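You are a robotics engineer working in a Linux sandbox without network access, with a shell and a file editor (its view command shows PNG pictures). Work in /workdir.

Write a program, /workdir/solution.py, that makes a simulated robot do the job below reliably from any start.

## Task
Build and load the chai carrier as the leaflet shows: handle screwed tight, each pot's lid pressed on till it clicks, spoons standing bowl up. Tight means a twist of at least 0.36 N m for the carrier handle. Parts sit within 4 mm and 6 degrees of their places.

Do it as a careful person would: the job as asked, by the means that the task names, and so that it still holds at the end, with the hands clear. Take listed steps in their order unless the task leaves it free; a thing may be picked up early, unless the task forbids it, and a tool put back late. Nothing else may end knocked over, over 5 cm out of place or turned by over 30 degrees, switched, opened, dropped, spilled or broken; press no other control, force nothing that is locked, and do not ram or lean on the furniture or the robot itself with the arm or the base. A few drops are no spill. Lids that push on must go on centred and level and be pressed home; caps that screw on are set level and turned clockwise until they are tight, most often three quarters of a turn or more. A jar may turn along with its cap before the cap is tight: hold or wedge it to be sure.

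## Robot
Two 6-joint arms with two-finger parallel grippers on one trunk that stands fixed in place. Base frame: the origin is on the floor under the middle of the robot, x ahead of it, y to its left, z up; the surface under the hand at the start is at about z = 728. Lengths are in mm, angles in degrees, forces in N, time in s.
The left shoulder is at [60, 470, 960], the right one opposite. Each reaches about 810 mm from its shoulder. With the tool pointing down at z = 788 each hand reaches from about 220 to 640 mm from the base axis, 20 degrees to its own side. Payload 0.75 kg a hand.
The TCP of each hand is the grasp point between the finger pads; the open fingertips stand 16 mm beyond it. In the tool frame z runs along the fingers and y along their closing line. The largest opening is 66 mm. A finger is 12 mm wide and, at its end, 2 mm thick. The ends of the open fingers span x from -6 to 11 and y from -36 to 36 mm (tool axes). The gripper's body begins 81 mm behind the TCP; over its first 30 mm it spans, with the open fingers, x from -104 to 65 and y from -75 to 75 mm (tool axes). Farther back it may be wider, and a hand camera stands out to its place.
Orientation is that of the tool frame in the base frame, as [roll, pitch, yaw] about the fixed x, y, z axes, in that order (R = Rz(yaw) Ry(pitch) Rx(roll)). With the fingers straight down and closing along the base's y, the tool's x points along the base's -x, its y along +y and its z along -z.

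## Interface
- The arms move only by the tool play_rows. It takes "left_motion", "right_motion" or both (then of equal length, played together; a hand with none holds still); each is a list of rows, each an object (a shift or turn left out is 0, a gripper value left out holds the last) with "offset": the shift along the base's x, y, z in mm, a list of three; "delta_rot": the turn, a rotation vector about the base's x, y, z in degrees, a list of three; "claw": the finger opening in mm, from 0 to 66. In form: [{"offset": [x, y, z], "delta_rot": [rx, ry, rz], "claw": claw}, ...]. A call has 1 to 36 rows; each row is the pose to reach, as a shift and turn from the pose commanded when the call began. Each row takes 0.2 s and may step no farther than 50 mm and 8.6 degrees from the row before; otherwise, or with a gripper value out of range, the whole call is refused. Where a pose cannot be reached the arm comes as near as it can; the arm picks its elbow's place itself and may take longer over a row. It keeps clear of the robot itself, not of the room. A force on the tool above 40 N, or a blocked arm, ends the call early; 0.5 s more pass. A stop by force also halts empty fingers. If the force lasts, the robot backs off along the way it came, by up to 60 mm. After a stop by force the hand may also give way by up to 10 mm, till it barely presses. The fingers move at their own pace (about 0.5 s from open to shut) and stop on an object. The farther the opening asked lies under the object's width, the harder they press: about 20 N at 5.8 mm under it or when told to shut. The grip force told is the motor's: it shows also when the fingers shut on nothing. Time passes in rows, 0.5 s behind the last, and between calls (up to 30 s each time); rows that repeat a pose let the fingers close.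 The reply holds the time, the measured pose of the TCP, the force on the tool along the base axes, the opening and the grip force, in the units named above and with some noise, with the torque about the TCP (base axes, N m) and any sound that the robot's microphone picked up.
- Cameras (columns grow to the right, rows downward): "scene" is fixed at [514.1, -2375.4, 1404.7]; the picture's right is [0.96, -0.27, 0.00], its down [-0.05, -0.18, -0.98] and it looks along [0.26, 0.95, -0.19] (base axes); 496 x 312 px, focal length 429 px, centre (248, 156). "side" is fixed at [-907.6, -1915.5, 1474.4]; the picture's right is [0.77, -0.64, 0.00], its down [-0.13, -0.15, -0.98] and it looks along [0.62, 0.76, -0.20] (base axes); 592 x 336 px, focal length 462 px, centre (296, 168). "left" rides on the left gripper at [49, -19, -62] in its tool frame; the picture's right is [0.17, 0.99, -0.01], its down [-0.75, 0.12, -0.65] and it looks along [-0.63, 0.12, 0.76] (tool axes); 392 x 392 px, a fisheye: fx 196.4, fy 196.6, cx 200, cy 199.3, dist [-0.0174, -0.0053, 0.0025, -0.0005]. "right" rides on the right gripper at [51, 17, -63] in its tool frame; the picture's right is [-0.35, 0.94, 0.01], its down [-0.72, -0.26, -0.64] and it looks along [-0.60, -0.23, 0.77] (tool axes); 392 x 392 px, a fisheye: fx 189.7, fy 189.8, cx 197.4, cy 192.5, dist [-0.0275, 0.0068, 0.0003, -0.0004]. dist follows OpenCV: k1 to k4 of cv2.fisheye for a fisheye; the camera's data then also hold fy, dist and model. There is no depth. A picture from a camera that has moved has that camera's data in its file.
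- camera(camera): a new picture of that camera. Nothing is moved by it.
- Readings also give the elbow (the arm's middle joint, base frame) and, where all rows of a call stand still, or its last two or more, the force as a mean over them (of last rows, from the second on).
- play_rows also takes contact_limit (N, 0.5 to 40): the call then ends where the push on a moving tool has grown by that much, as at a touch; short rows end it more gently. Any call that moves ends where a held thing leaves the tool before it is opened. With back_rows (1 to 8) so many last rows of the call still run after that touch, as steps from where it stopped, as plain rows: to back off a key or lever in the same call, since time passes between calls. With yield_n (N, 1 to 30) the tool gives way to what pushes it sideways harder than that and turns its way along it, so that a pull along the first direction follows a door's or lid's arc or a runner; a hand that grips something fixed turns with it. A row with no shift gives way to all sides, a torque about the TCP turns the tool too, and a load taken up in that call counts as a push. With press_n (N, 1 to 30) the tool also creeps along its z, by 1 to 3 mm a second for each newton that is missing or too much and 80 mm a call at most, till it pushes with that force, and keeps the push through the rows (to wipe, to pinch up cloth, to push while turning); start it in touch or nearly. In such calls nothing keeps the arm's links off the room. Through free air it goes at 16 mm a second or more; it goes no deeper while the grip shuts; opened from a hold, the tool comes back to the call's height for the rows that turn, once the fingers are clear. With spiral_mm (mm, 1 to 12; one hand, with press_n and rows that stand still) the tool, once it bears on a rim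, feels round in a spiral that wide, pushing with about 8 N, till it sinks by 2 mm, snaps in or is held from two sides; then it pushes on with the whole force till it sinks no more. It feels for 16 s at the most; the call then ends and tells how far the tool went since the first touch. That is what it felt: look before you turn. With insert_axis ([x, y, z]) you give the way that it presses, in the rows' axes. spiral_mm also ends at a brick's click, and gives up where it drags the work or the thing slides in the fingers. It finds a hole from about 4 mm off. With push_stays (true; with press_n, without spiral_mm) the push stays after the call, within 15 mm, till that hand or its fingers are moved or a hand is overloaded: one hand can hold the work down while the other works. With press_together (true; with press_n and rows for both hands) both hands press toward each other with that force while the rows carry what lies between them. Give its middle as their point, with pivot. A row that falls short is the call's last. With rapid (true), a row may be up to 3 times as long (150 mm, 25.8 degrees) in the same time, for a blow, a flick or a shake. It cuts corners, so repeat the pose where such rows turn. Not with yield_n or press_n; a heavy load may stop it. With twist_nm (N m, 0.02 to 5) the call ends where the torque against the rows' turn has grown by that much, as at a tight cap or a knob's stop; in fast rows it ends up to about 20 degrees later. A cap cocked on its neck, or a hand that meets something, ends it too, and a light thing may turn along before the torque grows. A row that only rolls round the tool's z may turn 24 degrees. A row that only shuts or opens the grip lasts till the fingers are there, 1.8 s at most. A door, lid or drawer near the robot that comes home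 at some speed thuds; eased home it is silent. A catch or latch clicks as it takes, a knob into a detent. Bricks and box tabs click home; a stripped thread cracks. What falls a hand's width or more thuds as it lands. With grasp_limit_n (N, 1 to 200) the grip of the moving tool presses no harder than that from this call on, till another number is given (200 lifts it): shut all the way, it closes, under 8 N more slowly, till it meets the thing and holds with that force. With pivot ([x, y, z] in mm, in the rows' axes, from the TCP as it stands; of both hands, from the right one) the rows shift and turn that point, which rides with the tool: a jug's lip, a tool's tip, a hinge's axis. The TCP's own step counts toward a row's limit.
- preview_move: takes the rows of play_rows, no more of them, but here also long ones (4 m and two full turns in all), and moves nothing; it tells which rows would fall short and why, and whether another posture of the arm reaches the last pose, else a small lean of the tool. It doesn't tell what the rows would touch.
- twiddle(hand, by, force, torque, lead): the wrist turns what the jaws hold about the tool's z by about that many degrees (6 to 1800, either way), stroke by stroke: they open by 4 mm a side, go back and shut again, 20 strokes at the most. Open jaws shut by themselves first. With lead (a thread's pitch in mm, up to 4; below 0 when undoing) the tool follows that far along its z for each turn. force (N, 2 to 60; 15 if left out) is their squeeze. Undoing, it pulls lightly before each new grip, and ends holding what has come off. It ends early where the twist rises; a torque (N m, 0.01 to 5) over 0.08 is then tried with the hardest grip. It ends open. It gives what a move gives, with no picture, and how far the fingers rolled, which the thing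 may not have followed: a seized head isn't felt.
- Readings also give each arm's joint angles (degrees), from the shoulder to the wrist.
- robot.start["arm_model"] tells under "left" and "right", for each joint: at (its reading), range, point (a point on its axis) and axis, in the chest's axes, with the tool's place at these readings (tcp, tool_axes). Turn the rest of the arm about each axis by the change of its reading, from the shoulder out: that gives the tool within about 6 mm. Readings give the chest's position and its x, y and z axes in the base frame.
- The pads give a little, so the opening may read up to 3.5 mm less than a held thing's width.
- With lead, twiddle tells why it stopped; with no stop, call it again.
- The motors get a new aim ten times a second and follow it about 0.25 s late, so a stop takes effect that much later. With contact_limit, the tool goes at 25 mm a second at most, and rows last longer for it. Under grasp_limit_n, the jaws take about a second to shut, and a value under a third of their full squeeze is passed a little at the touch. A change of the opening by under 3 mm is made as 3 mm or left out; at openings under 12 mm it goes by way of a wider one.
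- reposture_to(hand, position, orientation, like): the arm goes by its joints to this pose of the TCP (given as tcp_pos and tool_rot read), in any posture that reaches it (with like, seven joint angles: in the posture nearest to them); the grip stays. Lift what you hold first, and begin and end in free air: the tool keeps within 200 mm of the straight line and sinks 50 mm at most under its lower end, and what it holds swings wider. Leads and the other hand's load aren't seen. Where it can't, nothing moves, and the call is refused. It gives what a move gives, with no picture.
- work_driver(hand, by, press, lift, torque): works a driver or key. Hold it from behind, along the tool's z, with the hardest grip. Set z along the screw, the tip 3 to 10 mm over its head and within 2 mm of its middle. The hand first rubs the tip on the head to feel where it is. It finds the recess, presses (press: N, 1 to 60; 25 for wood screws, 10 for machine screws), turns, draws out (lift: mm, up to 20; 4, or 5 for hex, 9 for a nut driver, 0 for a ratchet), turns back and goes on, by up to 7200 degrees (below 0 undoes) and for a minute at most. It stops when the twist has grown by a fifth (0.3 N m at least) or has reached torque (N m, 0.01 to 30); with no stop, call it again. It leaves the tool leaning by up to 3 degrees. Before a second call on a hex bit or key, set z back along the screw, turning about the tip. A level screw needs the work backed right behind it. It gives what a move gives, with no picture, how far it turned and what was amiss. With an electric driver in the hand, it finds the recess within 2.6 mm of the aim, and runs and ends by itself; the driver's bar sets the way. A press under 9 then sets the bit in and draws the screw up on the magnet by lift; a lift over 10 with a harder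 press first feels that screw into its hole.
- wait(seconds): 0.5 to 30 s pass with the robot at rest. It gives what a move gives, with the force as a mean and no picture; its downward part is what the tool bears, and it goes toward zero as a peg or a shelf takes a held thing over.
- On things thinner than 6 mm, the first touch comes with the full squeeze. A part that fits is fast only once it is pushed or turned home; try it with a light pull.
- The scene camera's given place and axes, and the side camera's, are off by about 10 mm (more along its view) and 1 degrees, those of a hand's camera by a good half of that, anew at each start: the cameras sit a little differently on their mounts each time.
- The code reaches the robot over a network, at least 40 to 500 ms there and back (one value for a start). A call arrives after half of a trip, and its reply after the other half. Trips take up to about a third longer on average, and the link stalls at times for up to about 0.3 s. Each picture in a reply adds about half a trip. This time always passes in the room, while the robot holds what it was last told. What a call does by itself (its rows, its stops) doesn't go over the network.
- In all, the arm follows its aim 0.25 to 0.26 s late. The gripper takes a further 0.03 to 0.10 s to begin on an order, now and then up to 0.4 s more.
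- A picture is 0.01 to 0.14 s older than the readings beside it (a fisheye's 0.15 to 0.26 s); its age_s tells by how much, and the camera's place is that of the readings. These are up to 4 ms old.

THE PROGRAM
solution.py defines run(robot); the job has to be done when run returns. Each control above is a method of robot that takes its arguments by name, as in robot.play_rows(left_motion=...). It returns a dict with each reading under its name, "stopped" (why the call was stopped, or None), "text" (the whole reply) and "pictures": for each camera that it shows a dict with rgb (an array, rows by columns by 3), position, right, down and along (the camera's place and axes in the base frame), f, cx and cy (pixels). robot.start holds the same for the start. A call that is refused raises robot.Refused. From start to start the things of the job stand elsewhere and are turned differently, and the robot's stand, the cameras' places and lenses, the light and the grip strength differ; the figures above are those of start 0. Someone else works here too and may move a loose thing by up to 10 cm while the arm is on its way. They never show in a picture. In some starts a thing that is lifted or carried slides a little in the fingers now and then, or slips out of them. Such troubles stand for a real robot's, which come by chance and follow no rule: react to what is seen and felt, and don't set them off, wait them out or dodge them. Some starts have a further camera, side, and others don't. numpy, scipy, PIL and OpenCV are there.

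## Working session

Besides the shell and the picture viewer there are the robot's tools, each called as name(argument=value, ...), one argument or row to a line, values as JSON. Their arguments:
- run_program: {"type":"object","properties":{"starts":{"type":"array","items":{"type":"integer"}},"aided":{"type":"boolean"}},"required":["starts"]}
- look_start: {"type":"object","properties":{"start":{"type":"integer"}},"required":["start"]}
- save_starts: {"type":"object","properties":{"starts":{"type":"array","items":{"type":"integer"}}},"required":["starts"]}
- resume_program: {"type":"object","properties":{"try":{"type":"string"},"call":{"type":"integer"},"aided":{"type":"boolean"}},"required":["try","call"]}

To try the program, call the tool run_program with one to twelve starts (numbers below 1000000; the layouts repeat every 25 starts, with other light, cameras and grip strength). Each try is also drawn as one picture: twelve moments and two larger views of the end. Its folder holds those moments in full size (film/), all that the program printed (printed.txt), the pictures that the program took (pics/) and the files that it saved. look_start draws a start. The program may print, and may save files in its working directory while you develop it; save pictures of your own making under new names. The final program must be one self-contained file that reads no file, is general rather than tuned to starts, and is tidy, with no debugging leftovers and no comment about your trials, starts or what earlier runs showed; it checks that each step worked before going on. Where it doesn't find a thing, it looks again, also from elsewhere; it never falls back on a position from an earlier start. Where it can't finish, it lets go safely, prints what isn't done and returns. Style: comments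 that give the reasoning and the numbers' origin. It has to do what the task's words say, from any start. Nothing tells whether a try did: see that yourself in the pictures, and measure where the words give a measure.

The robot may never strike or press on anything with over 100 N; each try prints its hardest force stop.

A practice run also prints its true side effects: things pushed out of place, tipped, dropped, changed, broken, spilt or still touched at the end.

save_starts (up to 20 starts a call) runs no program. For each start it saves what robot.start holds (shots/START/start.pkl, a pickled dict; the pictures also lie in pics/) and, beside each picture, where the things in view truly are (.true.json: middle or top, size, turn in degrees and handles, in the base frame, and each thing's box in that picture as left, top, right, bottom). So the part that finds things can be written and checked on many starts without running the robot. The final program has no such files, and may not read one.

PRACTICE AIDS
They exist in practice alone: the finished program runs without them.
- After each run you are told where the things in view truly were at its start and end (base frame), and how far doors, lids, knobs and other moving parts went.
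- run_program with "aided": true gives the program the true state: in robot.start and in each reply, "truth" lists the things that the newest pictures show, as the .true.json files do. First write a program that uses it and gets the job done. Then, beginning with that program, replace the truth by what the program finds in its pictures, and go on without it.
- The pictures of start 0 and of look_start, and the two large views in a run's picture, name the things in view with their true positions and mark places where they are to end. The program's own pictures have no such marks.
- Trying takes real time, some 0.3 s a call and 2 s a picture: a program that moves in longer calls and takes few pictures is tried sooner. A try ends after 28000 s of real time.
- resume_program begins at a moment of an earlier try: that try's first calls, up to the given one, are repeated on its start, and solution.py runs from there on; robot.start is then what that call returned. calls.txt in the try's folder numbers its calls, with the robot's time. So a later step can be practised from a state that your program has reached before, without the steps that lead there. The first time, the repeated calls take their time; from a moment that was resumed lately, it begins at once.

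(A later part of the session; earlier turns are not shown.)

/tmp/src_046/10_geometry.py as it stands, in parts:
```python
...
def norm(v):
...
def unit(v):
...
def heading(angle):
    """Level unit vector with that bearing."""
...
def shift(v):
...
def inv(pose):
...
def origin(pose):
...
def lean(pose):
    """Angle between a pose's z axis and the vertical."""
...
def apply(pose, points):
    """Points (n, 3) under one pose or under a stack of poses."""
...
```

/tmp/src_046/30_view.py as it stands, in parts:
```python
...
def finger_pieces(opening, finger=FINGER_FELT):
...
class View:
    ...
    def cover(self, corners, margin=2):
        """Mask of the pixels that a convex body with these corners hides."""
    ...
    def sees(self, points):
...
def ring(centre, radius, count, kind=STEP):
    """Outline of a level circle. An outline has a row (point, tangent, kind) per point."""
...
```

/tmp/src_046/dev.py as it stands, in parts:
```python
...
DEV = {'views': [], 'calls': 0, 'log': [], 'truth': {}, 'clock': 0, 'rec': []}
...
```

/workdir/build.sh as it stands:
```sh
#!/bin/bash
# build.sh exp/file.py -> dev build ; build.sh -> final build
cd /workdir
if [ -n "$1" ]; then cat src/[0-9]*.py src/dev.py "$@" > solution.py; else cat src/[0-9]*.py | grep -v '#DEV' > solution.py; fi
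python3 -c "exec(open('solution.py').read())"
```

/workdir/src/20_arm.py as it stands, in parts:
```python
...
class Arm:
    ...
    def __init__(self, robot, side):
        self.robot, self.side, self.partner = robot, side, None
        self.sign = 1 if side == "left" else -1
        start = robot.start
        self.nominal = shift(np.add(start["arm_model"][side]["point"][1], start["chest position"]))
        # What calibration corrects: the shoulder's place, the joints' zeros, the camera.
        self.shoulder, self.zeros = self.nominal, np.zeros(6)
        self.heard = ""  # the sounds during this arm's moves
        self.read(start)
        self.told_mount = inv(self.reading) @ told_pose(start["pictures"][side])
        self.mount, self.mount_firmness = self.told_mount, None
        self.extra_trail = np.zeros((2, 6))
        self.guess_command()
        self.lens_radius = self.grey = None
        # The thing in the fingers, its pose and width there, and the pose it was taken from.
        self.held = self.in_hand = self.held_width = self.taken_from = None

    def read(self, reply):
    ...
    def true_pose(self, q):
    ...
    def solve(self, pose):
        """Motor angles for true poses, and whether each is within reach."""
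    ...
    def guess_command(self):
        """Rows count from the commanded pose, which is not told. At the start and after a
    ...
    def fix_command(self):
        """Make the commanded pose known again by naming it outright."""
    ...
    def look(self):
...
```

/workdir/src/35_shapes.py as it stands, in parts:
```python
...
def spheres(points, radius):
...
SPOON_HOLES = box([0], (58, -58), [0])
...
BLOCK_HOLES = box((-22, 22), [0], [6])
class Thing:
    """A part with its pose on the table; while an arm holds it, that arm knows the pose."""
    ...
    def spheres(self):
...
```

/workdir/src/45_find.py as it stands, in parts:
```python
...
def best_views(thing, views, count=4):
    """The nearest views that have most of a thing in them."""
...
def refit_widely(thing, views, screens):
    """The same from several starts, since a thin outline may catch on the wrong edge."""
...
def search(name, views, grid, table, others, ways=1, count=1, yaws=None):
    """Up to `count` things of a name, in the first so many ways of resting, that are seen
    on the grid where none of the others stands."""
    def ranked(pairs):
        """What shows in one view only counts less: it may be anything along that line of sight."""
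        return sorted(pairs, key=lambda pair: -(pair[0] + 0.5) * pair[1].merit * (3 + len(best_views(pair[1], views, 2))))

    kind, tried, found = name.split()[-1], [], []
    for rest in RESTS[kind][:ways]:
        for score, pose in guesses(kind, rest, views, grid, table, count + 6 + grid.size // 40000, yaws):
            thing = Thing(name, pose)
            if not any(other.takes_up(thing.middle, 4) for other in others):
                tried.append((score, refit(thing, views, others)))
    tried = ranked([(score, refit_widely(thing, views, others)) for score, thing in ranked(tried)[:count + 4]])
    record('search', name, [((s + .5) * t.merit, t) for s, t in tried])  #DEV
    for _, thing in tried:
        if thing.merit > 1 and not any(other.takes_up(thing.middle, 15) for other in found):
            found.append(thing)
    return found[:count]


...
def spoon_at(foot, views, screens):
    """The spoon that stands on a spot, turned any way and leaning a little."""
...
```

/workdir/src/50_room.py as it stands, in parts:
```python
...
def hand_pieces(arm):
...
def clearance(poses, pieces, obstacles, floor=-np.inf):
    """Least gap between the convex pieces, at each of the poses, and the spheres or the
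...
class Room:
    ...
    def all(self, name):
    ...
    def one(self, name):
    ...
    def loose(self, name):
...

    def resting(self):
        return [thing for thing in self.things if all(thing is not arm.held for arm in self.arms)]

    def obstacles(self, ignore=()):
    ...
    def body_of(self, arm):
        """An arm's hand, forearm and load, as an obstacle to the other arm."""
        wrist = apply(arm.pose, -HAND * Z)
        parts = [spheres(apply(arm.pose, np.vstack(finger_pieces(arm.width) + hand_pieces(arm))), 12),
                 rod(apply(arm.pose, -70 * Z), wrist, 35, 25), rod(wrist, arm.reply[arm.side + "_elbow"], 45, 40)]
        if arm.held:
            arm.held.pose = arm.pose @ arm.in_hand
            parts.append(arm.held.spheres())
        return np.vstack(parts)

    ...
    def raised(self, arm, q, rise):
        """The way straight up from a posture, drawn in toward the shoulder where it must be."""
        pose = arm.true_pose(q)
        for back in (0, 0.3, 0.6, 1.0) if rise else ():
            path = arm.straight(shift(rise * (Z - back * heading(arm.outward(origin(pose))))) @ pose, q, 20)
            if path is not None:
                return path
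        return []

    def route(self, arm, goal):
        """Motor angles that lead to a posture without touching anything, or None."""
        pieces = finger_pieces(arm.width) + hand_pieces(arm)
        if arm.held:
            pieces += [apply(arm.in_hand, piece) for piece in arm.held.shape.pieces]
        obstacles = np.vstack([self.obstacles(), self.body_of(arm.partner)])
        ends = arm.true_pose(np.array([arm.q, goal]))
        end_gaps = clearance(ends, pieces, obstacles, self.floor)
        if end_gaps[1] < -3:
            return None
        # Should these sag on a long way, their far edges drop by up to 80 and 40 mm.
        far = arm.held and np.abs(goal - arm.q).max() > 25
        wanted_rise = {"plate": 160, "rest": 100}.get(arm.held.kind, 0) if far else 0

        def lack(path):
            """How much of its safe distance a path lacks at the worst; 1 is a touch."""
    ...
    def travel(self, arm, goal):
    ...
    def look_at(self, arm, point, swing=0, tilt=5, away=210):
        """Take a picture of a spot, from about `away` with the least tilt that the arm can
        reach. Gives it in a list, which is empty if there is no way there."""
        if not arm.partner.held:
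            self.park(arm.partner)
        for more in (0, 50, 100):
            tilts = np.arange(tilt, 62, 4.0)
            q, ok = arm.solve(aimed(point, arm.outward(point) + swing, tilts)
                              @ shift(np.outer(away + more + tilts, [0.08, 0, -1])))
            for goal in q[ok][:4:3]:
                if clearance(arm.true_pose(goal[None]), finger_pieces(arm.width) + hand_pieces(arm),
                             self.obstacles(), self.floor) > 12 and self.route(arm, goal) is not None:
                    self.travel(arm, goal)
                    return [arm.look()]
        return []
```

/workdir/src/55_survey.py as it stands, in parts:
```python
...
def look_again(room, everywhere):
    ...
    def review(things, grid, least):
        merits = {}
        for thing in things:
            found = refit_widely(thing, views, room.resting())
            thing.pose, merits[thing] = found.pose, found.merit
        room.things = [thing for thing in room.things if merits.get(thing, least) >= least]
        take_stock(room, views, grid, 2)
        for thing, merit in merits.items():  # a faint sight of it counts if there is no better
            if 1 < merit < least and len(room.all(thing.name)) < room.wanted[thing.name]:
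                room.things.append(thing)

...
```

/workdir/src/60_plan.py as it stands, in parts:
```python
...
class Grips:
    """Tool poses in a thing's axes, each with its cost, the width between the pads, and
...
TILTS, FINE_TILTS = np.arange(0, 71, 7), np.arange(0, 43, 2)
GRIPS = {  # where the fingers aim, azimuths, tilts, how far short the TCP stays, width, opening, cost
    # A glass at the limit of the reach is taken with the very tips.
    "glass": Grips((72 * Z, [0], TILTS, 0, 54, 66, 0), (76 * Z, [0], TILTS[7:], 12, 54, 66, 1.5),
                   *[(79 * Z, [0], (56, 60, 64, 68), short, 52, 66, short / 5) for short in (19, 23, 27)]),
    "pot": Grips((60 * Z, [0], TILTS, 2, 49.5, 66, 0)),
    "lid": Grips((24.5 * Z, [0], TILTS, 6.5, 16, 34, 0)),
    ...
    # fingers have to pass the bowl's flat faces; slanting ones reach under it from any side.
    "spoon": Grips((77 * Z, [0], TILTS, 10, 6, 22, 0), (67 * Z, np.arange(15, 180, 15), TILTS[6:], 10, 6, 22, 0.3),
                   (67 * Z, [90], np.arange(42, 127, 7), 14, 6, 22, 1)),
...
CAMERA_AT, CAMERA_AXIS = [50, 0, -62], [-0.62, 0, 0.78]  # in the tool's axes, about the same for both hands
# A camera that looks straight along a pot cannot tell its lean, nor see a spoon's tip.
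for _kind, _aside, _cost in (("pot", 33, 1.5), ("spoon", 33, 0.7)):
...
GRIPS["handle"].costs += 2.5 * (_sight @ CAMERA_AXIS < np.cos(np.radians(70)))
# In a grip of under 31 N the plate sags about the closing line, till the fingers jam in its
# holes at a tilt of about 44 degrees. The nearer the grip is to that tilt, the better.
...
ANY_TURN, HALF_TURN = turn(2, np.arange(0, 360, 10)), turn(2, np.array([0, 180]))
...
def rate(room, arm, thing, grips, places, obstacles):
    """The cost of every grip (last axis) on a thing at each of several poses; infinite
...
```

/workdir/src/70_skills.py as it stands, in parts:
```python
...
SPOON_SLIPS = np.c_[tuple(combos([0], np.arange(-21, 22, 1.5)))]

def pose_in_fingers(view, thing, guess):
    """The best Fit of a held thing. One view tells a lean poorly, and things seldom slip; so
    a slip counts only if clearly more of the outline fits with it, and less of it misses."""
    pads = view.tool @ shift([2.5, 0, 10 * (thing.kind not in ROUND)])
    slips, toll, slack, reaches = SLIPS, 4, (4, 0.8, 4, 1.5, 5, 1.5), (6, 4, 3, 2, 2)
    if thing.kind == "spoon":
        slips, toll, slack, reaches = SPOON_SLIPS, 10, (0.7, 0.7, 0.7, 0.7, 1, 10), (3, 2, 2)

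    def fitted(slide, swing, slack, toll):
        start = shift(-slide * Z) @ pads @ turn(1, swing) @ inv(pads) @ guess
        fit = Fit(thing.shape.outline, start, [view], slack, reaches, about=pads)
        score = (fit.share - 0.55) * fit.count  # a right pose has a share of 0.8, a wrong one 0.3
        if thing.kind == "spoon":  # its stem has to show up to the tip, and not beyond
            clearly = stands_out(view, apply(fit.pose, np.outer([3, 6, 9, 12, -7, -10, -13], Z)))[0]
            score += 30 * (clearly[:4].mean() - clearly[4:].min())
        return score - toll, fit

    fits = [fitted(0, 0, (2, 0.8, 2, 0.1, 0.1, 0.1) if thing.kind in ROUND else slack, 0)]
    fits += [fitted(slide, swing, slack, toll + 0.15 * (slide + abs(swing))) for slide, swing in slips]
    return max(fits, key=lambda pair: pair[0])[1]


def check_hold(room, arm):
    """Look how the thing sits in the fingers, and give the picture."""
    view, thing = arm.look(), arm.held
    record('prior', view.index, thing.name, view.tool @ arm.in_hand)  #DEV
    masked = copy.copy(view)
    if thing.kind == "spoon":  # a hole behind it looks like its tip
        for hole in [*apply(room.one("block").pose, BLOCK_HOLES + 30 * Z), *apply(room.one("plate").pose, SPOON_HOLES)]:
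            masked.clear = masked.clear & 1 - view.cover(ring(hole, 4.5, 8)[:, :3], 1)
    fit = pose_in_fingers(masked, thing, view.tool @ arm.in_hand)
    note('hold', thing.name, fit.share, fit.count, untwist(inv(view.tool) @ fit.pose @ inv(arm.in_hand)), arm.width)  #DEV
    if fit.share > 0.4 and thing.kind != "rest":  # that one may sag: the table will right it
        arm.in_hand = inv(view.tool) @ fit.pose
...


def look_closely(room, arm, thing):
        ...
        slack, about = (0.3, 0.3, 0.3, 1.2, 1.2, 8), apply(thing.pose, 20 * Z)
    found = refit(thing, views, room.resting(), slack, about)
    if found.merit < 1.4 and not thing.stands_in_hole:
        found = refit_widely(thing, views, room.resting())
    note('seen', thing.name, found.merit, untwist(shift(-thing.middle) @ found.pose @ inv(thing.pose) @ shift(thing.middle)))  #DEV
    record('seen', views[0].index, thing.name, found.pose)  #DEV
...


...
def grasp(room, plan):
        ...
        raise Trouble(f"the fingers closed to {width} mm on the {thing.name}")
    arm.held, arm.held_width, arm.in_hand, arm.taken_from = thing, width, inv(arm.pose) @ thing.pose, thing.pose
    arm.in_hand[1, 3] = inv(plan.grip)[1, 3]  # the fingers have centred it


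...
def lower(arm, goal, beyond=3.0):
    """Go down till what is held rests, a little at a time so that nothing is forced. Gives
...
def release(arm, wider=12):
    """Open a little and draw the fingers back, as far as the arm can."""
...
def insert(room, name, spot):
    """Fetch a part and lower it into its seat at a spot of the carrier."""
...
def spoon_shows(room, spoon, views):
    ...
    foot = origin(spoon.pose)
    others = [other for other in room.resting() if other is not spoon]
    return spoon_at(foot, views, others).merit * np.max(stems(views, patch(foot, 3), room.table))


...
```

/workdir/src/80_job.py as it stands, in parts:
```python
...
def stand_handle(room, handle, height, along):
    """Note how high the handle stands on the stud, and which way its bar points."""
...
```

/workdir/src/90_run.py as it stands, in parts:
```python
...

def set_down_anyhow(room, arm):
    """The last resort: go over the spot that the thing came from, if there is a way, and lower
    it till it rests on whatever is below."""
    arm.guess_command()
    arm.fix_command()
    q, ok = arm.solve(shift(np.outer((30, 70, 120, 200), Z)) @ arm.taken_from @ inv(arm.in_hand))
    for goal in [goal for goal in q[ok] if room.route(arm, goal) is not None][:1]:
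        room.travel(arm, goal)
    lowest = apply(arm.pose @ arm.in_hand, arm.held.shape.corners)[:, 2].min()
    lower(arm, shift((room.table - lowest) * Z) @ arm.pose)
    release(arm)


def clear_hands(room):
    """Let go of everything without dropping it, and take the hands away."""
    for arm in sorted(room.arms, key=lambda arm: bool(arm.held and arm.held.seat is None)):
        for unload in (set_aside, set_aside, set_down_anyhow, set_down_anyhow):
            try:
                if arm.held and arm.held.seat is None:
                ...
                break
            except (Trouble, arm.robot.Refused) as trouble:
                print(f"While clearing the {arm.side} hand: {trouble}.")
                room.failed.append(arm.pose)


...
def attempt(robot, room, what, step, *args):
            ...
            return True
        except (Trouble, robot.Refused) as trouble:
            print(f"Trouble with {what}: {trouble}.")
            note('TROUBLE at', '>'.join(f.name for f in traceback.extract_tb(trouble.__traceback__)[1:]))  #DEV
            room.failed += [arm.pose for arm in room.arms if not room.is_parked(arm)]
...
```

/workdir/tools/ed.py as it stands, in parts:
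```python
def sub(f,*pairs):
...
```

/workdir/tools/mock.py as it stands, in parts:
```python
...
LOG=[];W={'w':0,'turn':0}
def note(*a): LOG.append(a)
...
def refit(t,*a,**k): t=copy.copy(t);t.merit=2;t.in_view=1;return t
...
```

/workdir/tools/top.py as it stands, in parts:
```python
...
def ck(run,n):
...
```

```bash
cd /workdir/tools;  cat > e.py <<'E'
from ed import *
sub('45_find.py',
'''    tried = ranked([(score, refit_widely(thing, views, others)) for score, thing in ranked(tried)[:count + 4]])
''','''    tried = [(score, refit_widely(thing, views, others)) for score, thing in ranked(tried)[:count + 4]]
    for _, thing in tried:
        if lean(thing.pose) > 45 and kind != "handle":  # toppled, it has two straight sides, as much else has
            thing.merit *= min(1, thing.in_view / 0.8) / 1.4
    tried = ranked(tried)
''')
sub('60_plan.py',
('# A camera that looks straight along a pot','# In a grip of under 31 N'),
'''# A camera that looks straight along a pot cannot tell its lean.
GRIPS["pot"].costs += 1.5 * (norm(apply(GRIPS["pot"].poses, [CAMERA_AT])[:, 0, :2]) < 33)
# It does not see a spoon's tip that lies behind the fingers, whose ends are 28 degrees in from it.
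_sight = unit(origin(inv(GRIPS["spoon"].poses)) - CAMERA_AT)
GRIPS["spoon"].costs += 5 * (_sight[:, 0] < -np.sin(np.radians(22)))
# Nor does it see the plate under the handle's foot if that lies over 70 degrees off its axis.
_sight = unit(apply(inv(GRIPS["handle"].poses), [-25 * Z])[:, 0] - CAMERA_AT)
GRIPS["handle"].costs += 2.5 * (_sight @ CAMERA_AXIS < np.cos(np.radians(70)))
''')
sub('70_skills.py',
'''    if thing.kind == "spoon":
        slips, toll, slack, reaches = SPOON_SLIPS, 10, (0.7, 0.7, 0.7, 0.7, 1, 10), (3, 2, 2)
''','''    if thing.kind == "spoon":  # only its tip tells a swing
        slips, toll = SPOON_SLIPS if view.sees(origin(guess)) else [], 10
        slack, reaches = (0.7, 0.7, 0.7, 0.7, 1, 10), (3, 2, 2)
''',
'''    masked = copy.copy(view)
    if thing.kind == "spoon":  # a hole behind it looks like its tip
        for hole in [*apply(room.one("block").pose, BLOCK_HOLES + 30 * Z), *apply(room.one("plate").pose, SPOON_HOLES)]:
            masked.clear = masked.clear & 1 - view.cover(ring(hole, 4.5, 8)[:, :3], 1)
    fit = pose_in_fingers(masked, thing, view.tool @ arm.in_hand)
''','''    fit = pose_in_fingers(room, view, thing, view.tool @ arm.in_hand)
''',
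'def pose_in_fingers(view, thing, guess):','def pose_in_fingers(room, view, thing, guess):',
'''        slack, reaches = (0.7, 0.7, 0.7, 0.7, 1, 10), (3, 2, 2)
''','''        slack, reaches, view = (0.7, 0.7, 0.7, 0.7, 1, 10), (3, 2, 2), copy.copy(view)
        for hole in [*apply(room.one("block").pose, BLOCK_HOLES + 30 * Z), *apply(room.one("plate").pose, SPOON_HOLES)]:
            view.clear = view.clear & 1 - view.cover(ring(hole, 4.5, 8)[:, :3], 1)  # a hole looks like that tip
''',
'''    arm.held, arm.held_width, arm.in_hand, arm.taken_from = thing, width, inv(arm.pose) @ thing.pose, thing.pose
''','''    arm.held, arm.held_width, arm.in_hand = thing, width, inv(arm.pose) @ thing.pose
    arm.taken_from, arm.taken_at = thing.pose, arm.pose
''')
sub('20_arm.py',
'''        # The thing in the fingers, its pose and width there, and the pose it was taken from.
        self.held = self.in_hand = self.held_width = self.taken_from = None
''','''        self.held = self.in_hand = self.held_width = None  # the thing in the fingers, its pose and width there
        self.taken_from = self.taken_at = None  # its pose and the hand's when it was taken
''')
sub('50_room.py',
'''        parts = [spheres(apply(arm.pose, np.vstack(finger_pieces(arm.width) + hand_pieces(arm))), 12),
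''','''        hand = [(a + b) / 2 for piece in hand_pieces(arm) for i, a in enumerate(piece) for b in piece[i:]]
        parts = [spheres(apply(arm.pose, np.vstack(finger_pieces(arm.width) + hand)), 12),
''',
'''        obstacles = np.vstack([self.obstacles(), self.body_of(arm.partner)])
        ends = arm.true_pose(np.array([arm.q, goal]))
''','''        ends, other = arm.true_pose(np.array([arm.q, goal])), self.body_of(arm.partner)
        other[:, 3] += max(clearance(ends, pieces, other).min() - 12, 0)  # the robot itself stops 20 mm short of it
        obstacles = np.vstack([self.obstacles(), other])
''',
('''            for goal in q[ok][:4:3]:''','''        return []


'''),
'''            for goal in q[ok][:4:3]:
                pose, pieces = arm.true_pose(goal[None]), finger_pieces(arm.width) + hand_pieces(arm)
                obstacles = np.vstack([self.obstacles(), self.body_of(arm.partner) + [0, 0, 0, 18]])
                if clearance(pose, pieces, obstacles, self.floor) > 12 and self.route(arm, goal) is not None:
                    try:
                        self.travel(arm, goal)
                    except Trouble as trouble:  # a picture from where it has got to may do as well
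                        print(f"On the way to look: {trouble}.")
                    return [arm.look()]
''')
sub('55_survey.py',
'''        for thing in things:
            found = refit_widely(thing, views, room.resting())
            thing.pose, merits[thing] = found.pose, found.merit
''','''        for thing in things:
            near = [view for view in best_views(thing, views) if norm(view.eye - thing.middle) < 450]
            found = refit_widely(thing, near, room.resting())
            if found.in_view > 0.4 or found.merit > 1:  # what could not be seen is not missed
                thing.pose, merits[thing] = found.pose, found.merit
''')
sub('90_run.py',
('def set_down_anyhow','def clear_hands'),
'''def set_down_anyhow(room, arm):
    """The last resort: go over the spot that the thing came from, if there is a way, and lower
    it till it rests on whatever is below, or as far as the arm can."""
    arm.guess_command()
    arm.fix_command()
    hands = np.array([arm.taken_from @ inv(arm.in_hand), arm.taken_at])  # as it stood, or as it was taken
    q, ok = arm.solve(shift(np.outer((0, 30, 70, 120, 200), Z)) @ hands[:, None])
    for goal in [goal for goal in q[:, 1:][ok[:, 1:] & ok[:, :1]] if room.route(arm, goal) is not None][:1]:
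        with contextlib.suppress(Trouble):
            room.travel(arm, goal)
    if arm.held:
        lowest = apply(arm.pose @ arm.in_hand, arm.held.shape.corners)[:, 2].min()
        with contextlib.suppress(Trouble):
            lower(arm, shift((room.table - lowest) * Z) @ arm.pose)
    release(arm)


''',
'(set_aside, set_aside, set_down_anyhow, set_down_anyhow)','(set_aside, set_aside, set_down_anyhow, set_down_anyhow)')
E
python3 e.py; head -30 ../src/10_geometry.py; sed -n '/def look_at/,$p' ../src/50_room.py; cat ed.py
```

```text
"""Builds and loads the chai carrier in the leaflet's order: sleeve, ring plate, handle, six
glasses, two pots, their lids, two spoons.

The arms' readings are off by more than the parts' play, so each arm first calibrates itself on
the ring plate. The parts are then found by fitting their outlines to the hand cameras' pictures.
Every part is looked at before it is taken, in the fingers, over its seat and once it is there;
after any trouble the hands let go, the table is looked over, and the step is tried again.
"""
import copy
import functools

import cv2
import numpy as np
from scipy import ndimage
from scipy.linalg import block_diag
from scipy.optimize import least_squares
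from scipy.spatial import ConvexHull
from scipy.spatial.distance import cdist
from scipy.spatial.transform import Rotation

# --------------------------------------------------------------------------------------
# Geometry. Poses are 4x4 matrices, lengths mm, angles degrees; all helpers broadcast.
# --------------------------------------------------------------------------------------
X, Y, Z = np.eye(3)


def norm(v):
    return np.linalg.norm(v, axis=-1)


    def look_at(self, arm, point, swing=0, tilt=5, away=210):
        """Take a picture of a spot, from about `away` with the least tilt that the arm can
        reach. Gives it in a list, which is empty if there is no way there."""
        if not arm.partner.held:
            self.park(arm.partner)
        for more in (0, 50, 100):
            tilts = np.arange(tilt, 62, 4.0)
            q, ok = arm.solve(aimed(point, arm.outward(point) + swing, tilts)
                              @ shift(np.outer(away + more + tilts, [0.08, 0, -1])))
            for goal in q[ok][:4:3]:
                pose, pieces = arm.true_pose(goal[None]), finger_pieces(arm.width) + hand_pieces(arm)
                obstacles = np.vstack([self.obstacles(), self.body_of(arm.partner) + [0, 0, 0, 18]])
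                if clearance(pose, pieces, obstacles, self.floor) > 12 and self.route(arm, goal) is not None:
                    try:
                        self.travel(arm, goal)
                    except Trouble as trouble:  # a picture from where it has got to may do as well
                        print(f"On the way to look: {trouble}.")
                    return [arm.look()]
        return []


def sub(f,*pairs):
    f='/workdir/'+(f if '/' in f else 'src/'+f);s=open(f).read()
    for a,b in zip(pairs[::2],pairs[1::2]):
        if isinstance(a,tuple):
            assert s.count(a[0])==1,(f,a[0],s.count(a[0]));i=s.index(a[0]);j=s.index(a[1],i+1) if a[1] else len(s);s=s[:i]+b+s[j:]
        else:
            assert s.count(a)==1,(f,a,s.count(a));s=s.replace(a,b)
    open(f,'w').write(s)
```

```bash
cd /workdir/tools;  cat > e.py <<'E'
from ed import *
sub('10_geometry.py','import copy\n','import contextlib\nimport copy\n')
sub('50_room.py','# the robot itself stops 20 mm short of it','# a wide berth, if the ends allow')
sub('55_survey.py','''            if found.in_view > 0.4 or found.merit > 1:  # what could not be seen is not missed
''','''            if found.in_view > 0.4 or found.merit > 1 or thing is room.in_work:  # what is out of sight is not missed
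''')
sub('70_skills.py',
'''    found = refit(thing, views, room.resting(), slack, about)
    if found.merit < 1.4 and not thing.stands_in_hole:
        found = refit_widely(thing, views, room.resting())
''','''    plain = Thing(thing.kind, thing.pose)  # of any colour, since it may be in the hand's shadow
    found = refit(plain, views, room.resting(thing), slack, about)
    if found.merit < 1.4 and not thing.stands_in_hole:
        found = refit_widely(plain, views, room.resting(thing))
''',
'''    others = [other for other in room.resting() if other is not spoon]
    return spoon_at(foot, views, others).merit''','''    return spoon_at(foot, views, room.resting(spoon)).merit''')
sub('50_room.py','''    def resting(self):
        return [thing for thing in self.things if all(thing is not arm.held for arm in self.arms)]
''','''    def resting(self, but=None):
        return [thing for thing in self.things if thing not in (but, *[arm.held for arm in self.arms])]
''')
sub('90_run.py','''            except (Trouble, arm.robot.Refused) as trouble:
''','''            except Exception as trouble:
                note('CLEARING', repr(trouble), '>'.join(f.name for f in traceback.extract_tb(trouble.__traceback__)[1:]))  #DEV
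''','''        except (Trouble, robot.Refused) as trouble:
''','''        except Exception as trouble:  # also a refused call, or a fit that breaks down on some picture
''',"note('TROUBLE at', ","note('TROUBLE', type(trouble).__name__, 'at', ")
E
python3 e.py; cd ..; cat exp/full.py t.sh; cat tools/mock.py; grep -n "look_at" src/40_calib.py
```

```text
#!/bin/bash
for d in $(ls -dv /workdir/runs/$1*); do echo "== $(basename $d)"; /workdir/p.sh $(basename $d) 130 | grep -e rouble -e TROUBLE -e MOVED -e "Not done" -e built -e "^real" -e Error -e While -e '^ File' -e 'tight route' -e 'robot says' | grep -v "'snap'" | head -${2:-14}; done
exec(open('/workdir/tools/off.py').read())
LOG=[];W={'w':0,'turn':0}
def note(*a): LOG.append(a)
def play(self,commands,claw=None,**o):
    self.command=commands[-1];q=self.aim()
    if len(commands)==1: W['turn']+=q[5]-self.q[5];self.q=self.q.copy();self.q[5]=q[5]
    if claw is not None: self.width=W['w'] if claw==0 else min(claw,66)
    self.reply=dict(self.reply);self.reply[self.side+'_torque']=[0,0,.7*(W['turn']>1480)];W['rows']+=len(commands);W['calls']+=1
def follow(self,path,effort=0.,**o):
    self.q=np.array(path[-1]);self.command=forward(self.nominal,self.q);self.heard+='click';W['rows']+=len(path)+1;W['calls']+=1
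    self.reply=dict(self.reply);self.reply[self.side+'_elbow']=origin(self.shoulder@turn(2,self.q[0])@turn(1,self.q[1])@shift(UPPER_ARM))
class V0: index=0
Arm.play=play;Arm.follow=follow;Arm.look=lambda s:V0();Arm.fix_command=lambda s:None
def refit(t,*a,**k): t=copy.copy(t);t.merit=2;t.in_view=1;return t
def check_hold(room,arm): arm.held.pose=arm.pose@arm.in_hand;return V0()
def locate_carrier(*a): return True
def inspect(room,t,v): t.pose=room.one('base').pose@t.seat;W['w']=17
def search(name,*a,**k): return [Thing('rest',W['rest'])]
def find_bar(room,arm,h): stand_handle(room,h,46,heading(np.random.uniform(0,180)))
def find_carrier(room,arm=None):
    if not look_round(room,room.one('base').middle,(0,),arm): print('NO VIEW')
def press_on(arm): pass
def take_stock(room,*a): room.things.append(Thing('rest',W['rest']))
_grasp=grasp
def grasp(room,plan): W['w']=plan.width;_grasp(room,plan);W['w']=17 if plan.thing.seat is not None else plan.width
import os
Arm.strength=lambda s:float(os.environ.get('GRIP',33))
_lift=lift_plate
def lift_plate(room,plan,sagging):
    _lift(room,plan,sagging)
    if sagging: plan.arm.move(shift(50*Z)@plan.arm.pose);plan.arm.in_hand=inv(plan.end_grip)
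if os.environ.get('N'): STEPS[:]=STEPS[:int(os.environ['N'])]
ALL=[*range(25),27,28,30,55,38,63,64,40,68,46]
def load_room(s):
    d=surveys()[s%25];room=rd(d,'room')
    c=lambda s:np.array([t for t in truth(s) if t['name']=='carrier base'][0]['centre']);dv=(c(s)-c(s%25))*[1,1,0]
    for t in room.things: t.pose=shift(dv)@t.pose
    room.fixtures=[f+np.r_[dv,0] for f in room.fixtures];room.centre=room.centre+dv
    room.reserve=RESERVE;room.failed=[];room.homes={};room.wanted=dict(STOCK);room.floor=room.table;room.fixtures.append(DECK)
    for t in room.things: t.shape=SHAPES[t.kind];t.seat=None
    for a in room.arms: a.partner=room.arms[a is room.arms[0]];a.heard='';a.robot=types.SimpleNamespace(Refused=KeyError);a.extra_trail=np.zeros((2,6));a.effort=0
    if not room.all('sleeve'): room.things.append(Thing('sleeve',shift([668.4,-359.4,room.table])))
    room.ground=ConvexHull(np.vstack([apply(t.pose,t.shape.corners)[:,:2] for t in room.things if t.name in STOCK])).equations
    W.update(rest=shift(-19*Z)@room.one('plate').pose,turn=0,rows=0,calls=0)
    if d.endswith('t21'): W['rest']=W['rest']@turn(2,18)
    return room
if __name__=='__main__':
  sel=eval(sys.argv[2]) if len(sys.argv)>2 else ALL
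  for s in sel[int(sys.argv[1])::2]:
    room=load_room(s);d=f'start{s}';t0=time.time();LOG.clear();out=''
    class R: Refused=KeyError
    for what,step,*args in STEPS:
        for tries in range(3):
            try: step(room,*args);room.failed=[];room.reserve=RESERVE;break
            except Trouble as e:
                if not out: dump(f'/tmp/fail{d.split("start")[1]}.pkl',room)
                out+=f'[{what[:14]}: {e} @'+'>'.join(f.name for f in traceback.extract_tb(e.__traceback__)[2:])+'] '
                room.failed += [arm.pose for arm in room.arms if not room.is_parked(arm)];clear_hands(room)
        else: out+='FAIL';break
    P=[l for l in LOG if l[0]=='PLAN']
    print(d.split('start')[1],f"cpu{time.time()-t0:.0f} sim{W['rows']*.2+W['calls']*.8:.0f}",*[f"{l[1].split()[-1][:2]}{l[2][0]}{l[5]:.0f}/{l[6]:.0f}{'' if l[3] else '>'}:{l[4]:.1f}" for l in P if (not l[3] and l[4]>6) or l[4]>6 or (l[1]=='rest' and l[4]>5) or (l[1]=='plate' and len(STEPS)<3)],*[l[7].round() for l in P if l[1]=='plate' and len(STEPS)<3],*[f'tight{l[1]:.2f}' for l in LOG if l[0]=='tight route'],*[f'gap{l[1]:.0f}' for l in LOG if l[0]=='tow gap' and l[1]<8],*[f'push{l[1][0]}{l[2]:.1f}' for l in LOG if l[0]=='PUSH' and l[2]>3],out,flush=True)
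```

```bash
cd /workdir/tools; (python3 mock.py 0 '[63,17,2,18]' & python3 mock.py 1 '[63,17,2,18]'; wait); cat > x.py <<'E'
import sys;sys.argv=sys.argv[:1]
exec(open('top.py').read())
for run in ('048_start167','048_start63','048_start168','046_start152'):
    room=ck(run,15 if '048' in run else 14);LOG.clear()
    try: insert(room,'spoon',[0,58,6])
    except Trouble as e: print(e)
    print(run,[l[1:7] for l in LOG if l[0]=='PLAN'])
E
python3 x.py | sed 's/np.float64//g'; cd ..; ./build.sh exp/full.py
```

```text
63 cpu110 sim934 
17 cpu142 sim983 
2 cpu106 sim953 
18 cpu93 sim1000 tight0.33 gap6 
048_start167 [('spoon', 'right', True, (3.3939413022389444), (40.5923578556866), (42.0))]
048_start63 [('spoon', 'right', False, (7.498251243018814), (15.42963799690466), (11.880454549158287)), ('spoon', 'right', True, (3.116329980556391), (39.86792660662249), (42.0))]
048_start168 [('spoon', 'right', True, (3.1243237050039396), (49.149558227980606), (49.0))]
046_start152 [('spoon', 'right', False, (11.739424628358977), (7.166038781171892), (7.595070285205907)), ('spoon', 'right', True, (8.322590605369125), (49.59482681644562), (49.0))]
```

```bash
cd /workdir/tools; cat > e.py <<'E'
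from ed import *
sub('60_plan.py','Grips((77 * Z, [0], TILTS, 10, 6, 22, 0),','Grips((77 * Z, [0], np.arange(0, 71, 2.5), 10, 6, 22, 0),\n                  ')
E
python3 e.py; cat > x.py <<'E'
import sys;sys.argv=sys.argv[:1]
exec(open('top.py').read())
for d in sorted(glob.glob('/workdir/runs/04[678]*')):
    run=d.split('/')[-1]
    try: room=ck(run,15 if '048' in run else 14)
    except Exception: continue
    out=[]
    for yaw in range(0,180,30):
        h=room.one('handle');stand_handle(room,h,41,heading(yaw))
        T=room.one('base').pose@shift([0,58,14])@ANY_TURN
        sp=room.loose('spoon')[0];G=GRIPS['spoon']
        out.append([(rate(room,arm,sp,G,T,room.obstacles()).min(0)+G.costs).min().round(1) for arm in room.arms[1:]][0])
    print(run,origin(T[0]).round(),*out,flush=True)
E
python3 x.py | sed 's/np.float64//g'
```

```text
046_start0 [419.  10. 742.] 1.3 1.0 1.1 1.4 1.5 1.9
046_start151 [433. -38. 746.] 1.4 0.8 1.0 1.3 1.4 1.8
046_start152 [431.  36. 738.] 2.3 1.2 1.7 2.0 2.1 2.8
046_start153 [427.  22. 739.] 1.4 1.0 1.4 1.6 1.7 2.2
046_start154 [426.  -8. 736.] 1.6 0.9 1.1 1.4 1.6 2.2
046_start170 [ 451. -128.  737.] 1.0 0.7 0.6 0.6 0.8 1.0
047_start156 [415. -13. 748.] 1.7 0.9 1.1 1.4 1.5 2.1
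047_start157 [415. -97. 736.] 0.8 0.6 0.5 0.6 0.7 0.8
047_start159 [469. -45. 745.] 1.5 0.9 1.3 1.5 1.7 2.3
047_start161 [443.  33. 739.] 1.7 1.2 1.6 1.8 2.2 2.5
047_start162 [419.  11. 749.] 2.8 1.3 1.4 1.8 1.9 2.7
047_start63 [416.  68. 734.] 1.9 1.2 1.7 1.9 2.1 2.8
048_start159 [477. -31. 745.] 1.9 1.2 1.4 1.7 1.8 2.8
048_start164 [434. -26. 735.] 2.9 1.2 1.2 1.7 1.8 2.6
048_start165 [450. -44. 748.] 1.8 0.9 1.2 1.5 1.6 2.2
048_start167 [434.  20. 741.] 1.7 1.2 1.4 1.7 1.9 2.4
048_start168 [426.  29. 730.] 4.1 1.6 1.5 2.0 2.2 3.6
048_start169 [421.   8. 747.] 1.1 0.9 1.2 1.3 1.5 1.7
048_start63 [422.  36. 735.] 1.9 1.1 1.5 1.8 1.9 2.7
```

```bash
cd /workdir; ./build.sh exp/full.py; sed -n '/"spoon": Grips/,+3p' src/60_plan.py
```

```text
    "spoon": Grips((77 * Z, [0], np.arange(0, 71, 2.5), 10, 6, 22, 0),
                   (67 * Z, np.arange(15, 180, 15), TILTS[6:], 10, 6, 22, 0.3),
                   (67 * Z, [90], np.arange(42, 127, 7), 14, 6, 22, 1)),
    # The handle by its stem where it balances, by its bar from above, or, as it lies, across its bar.
```

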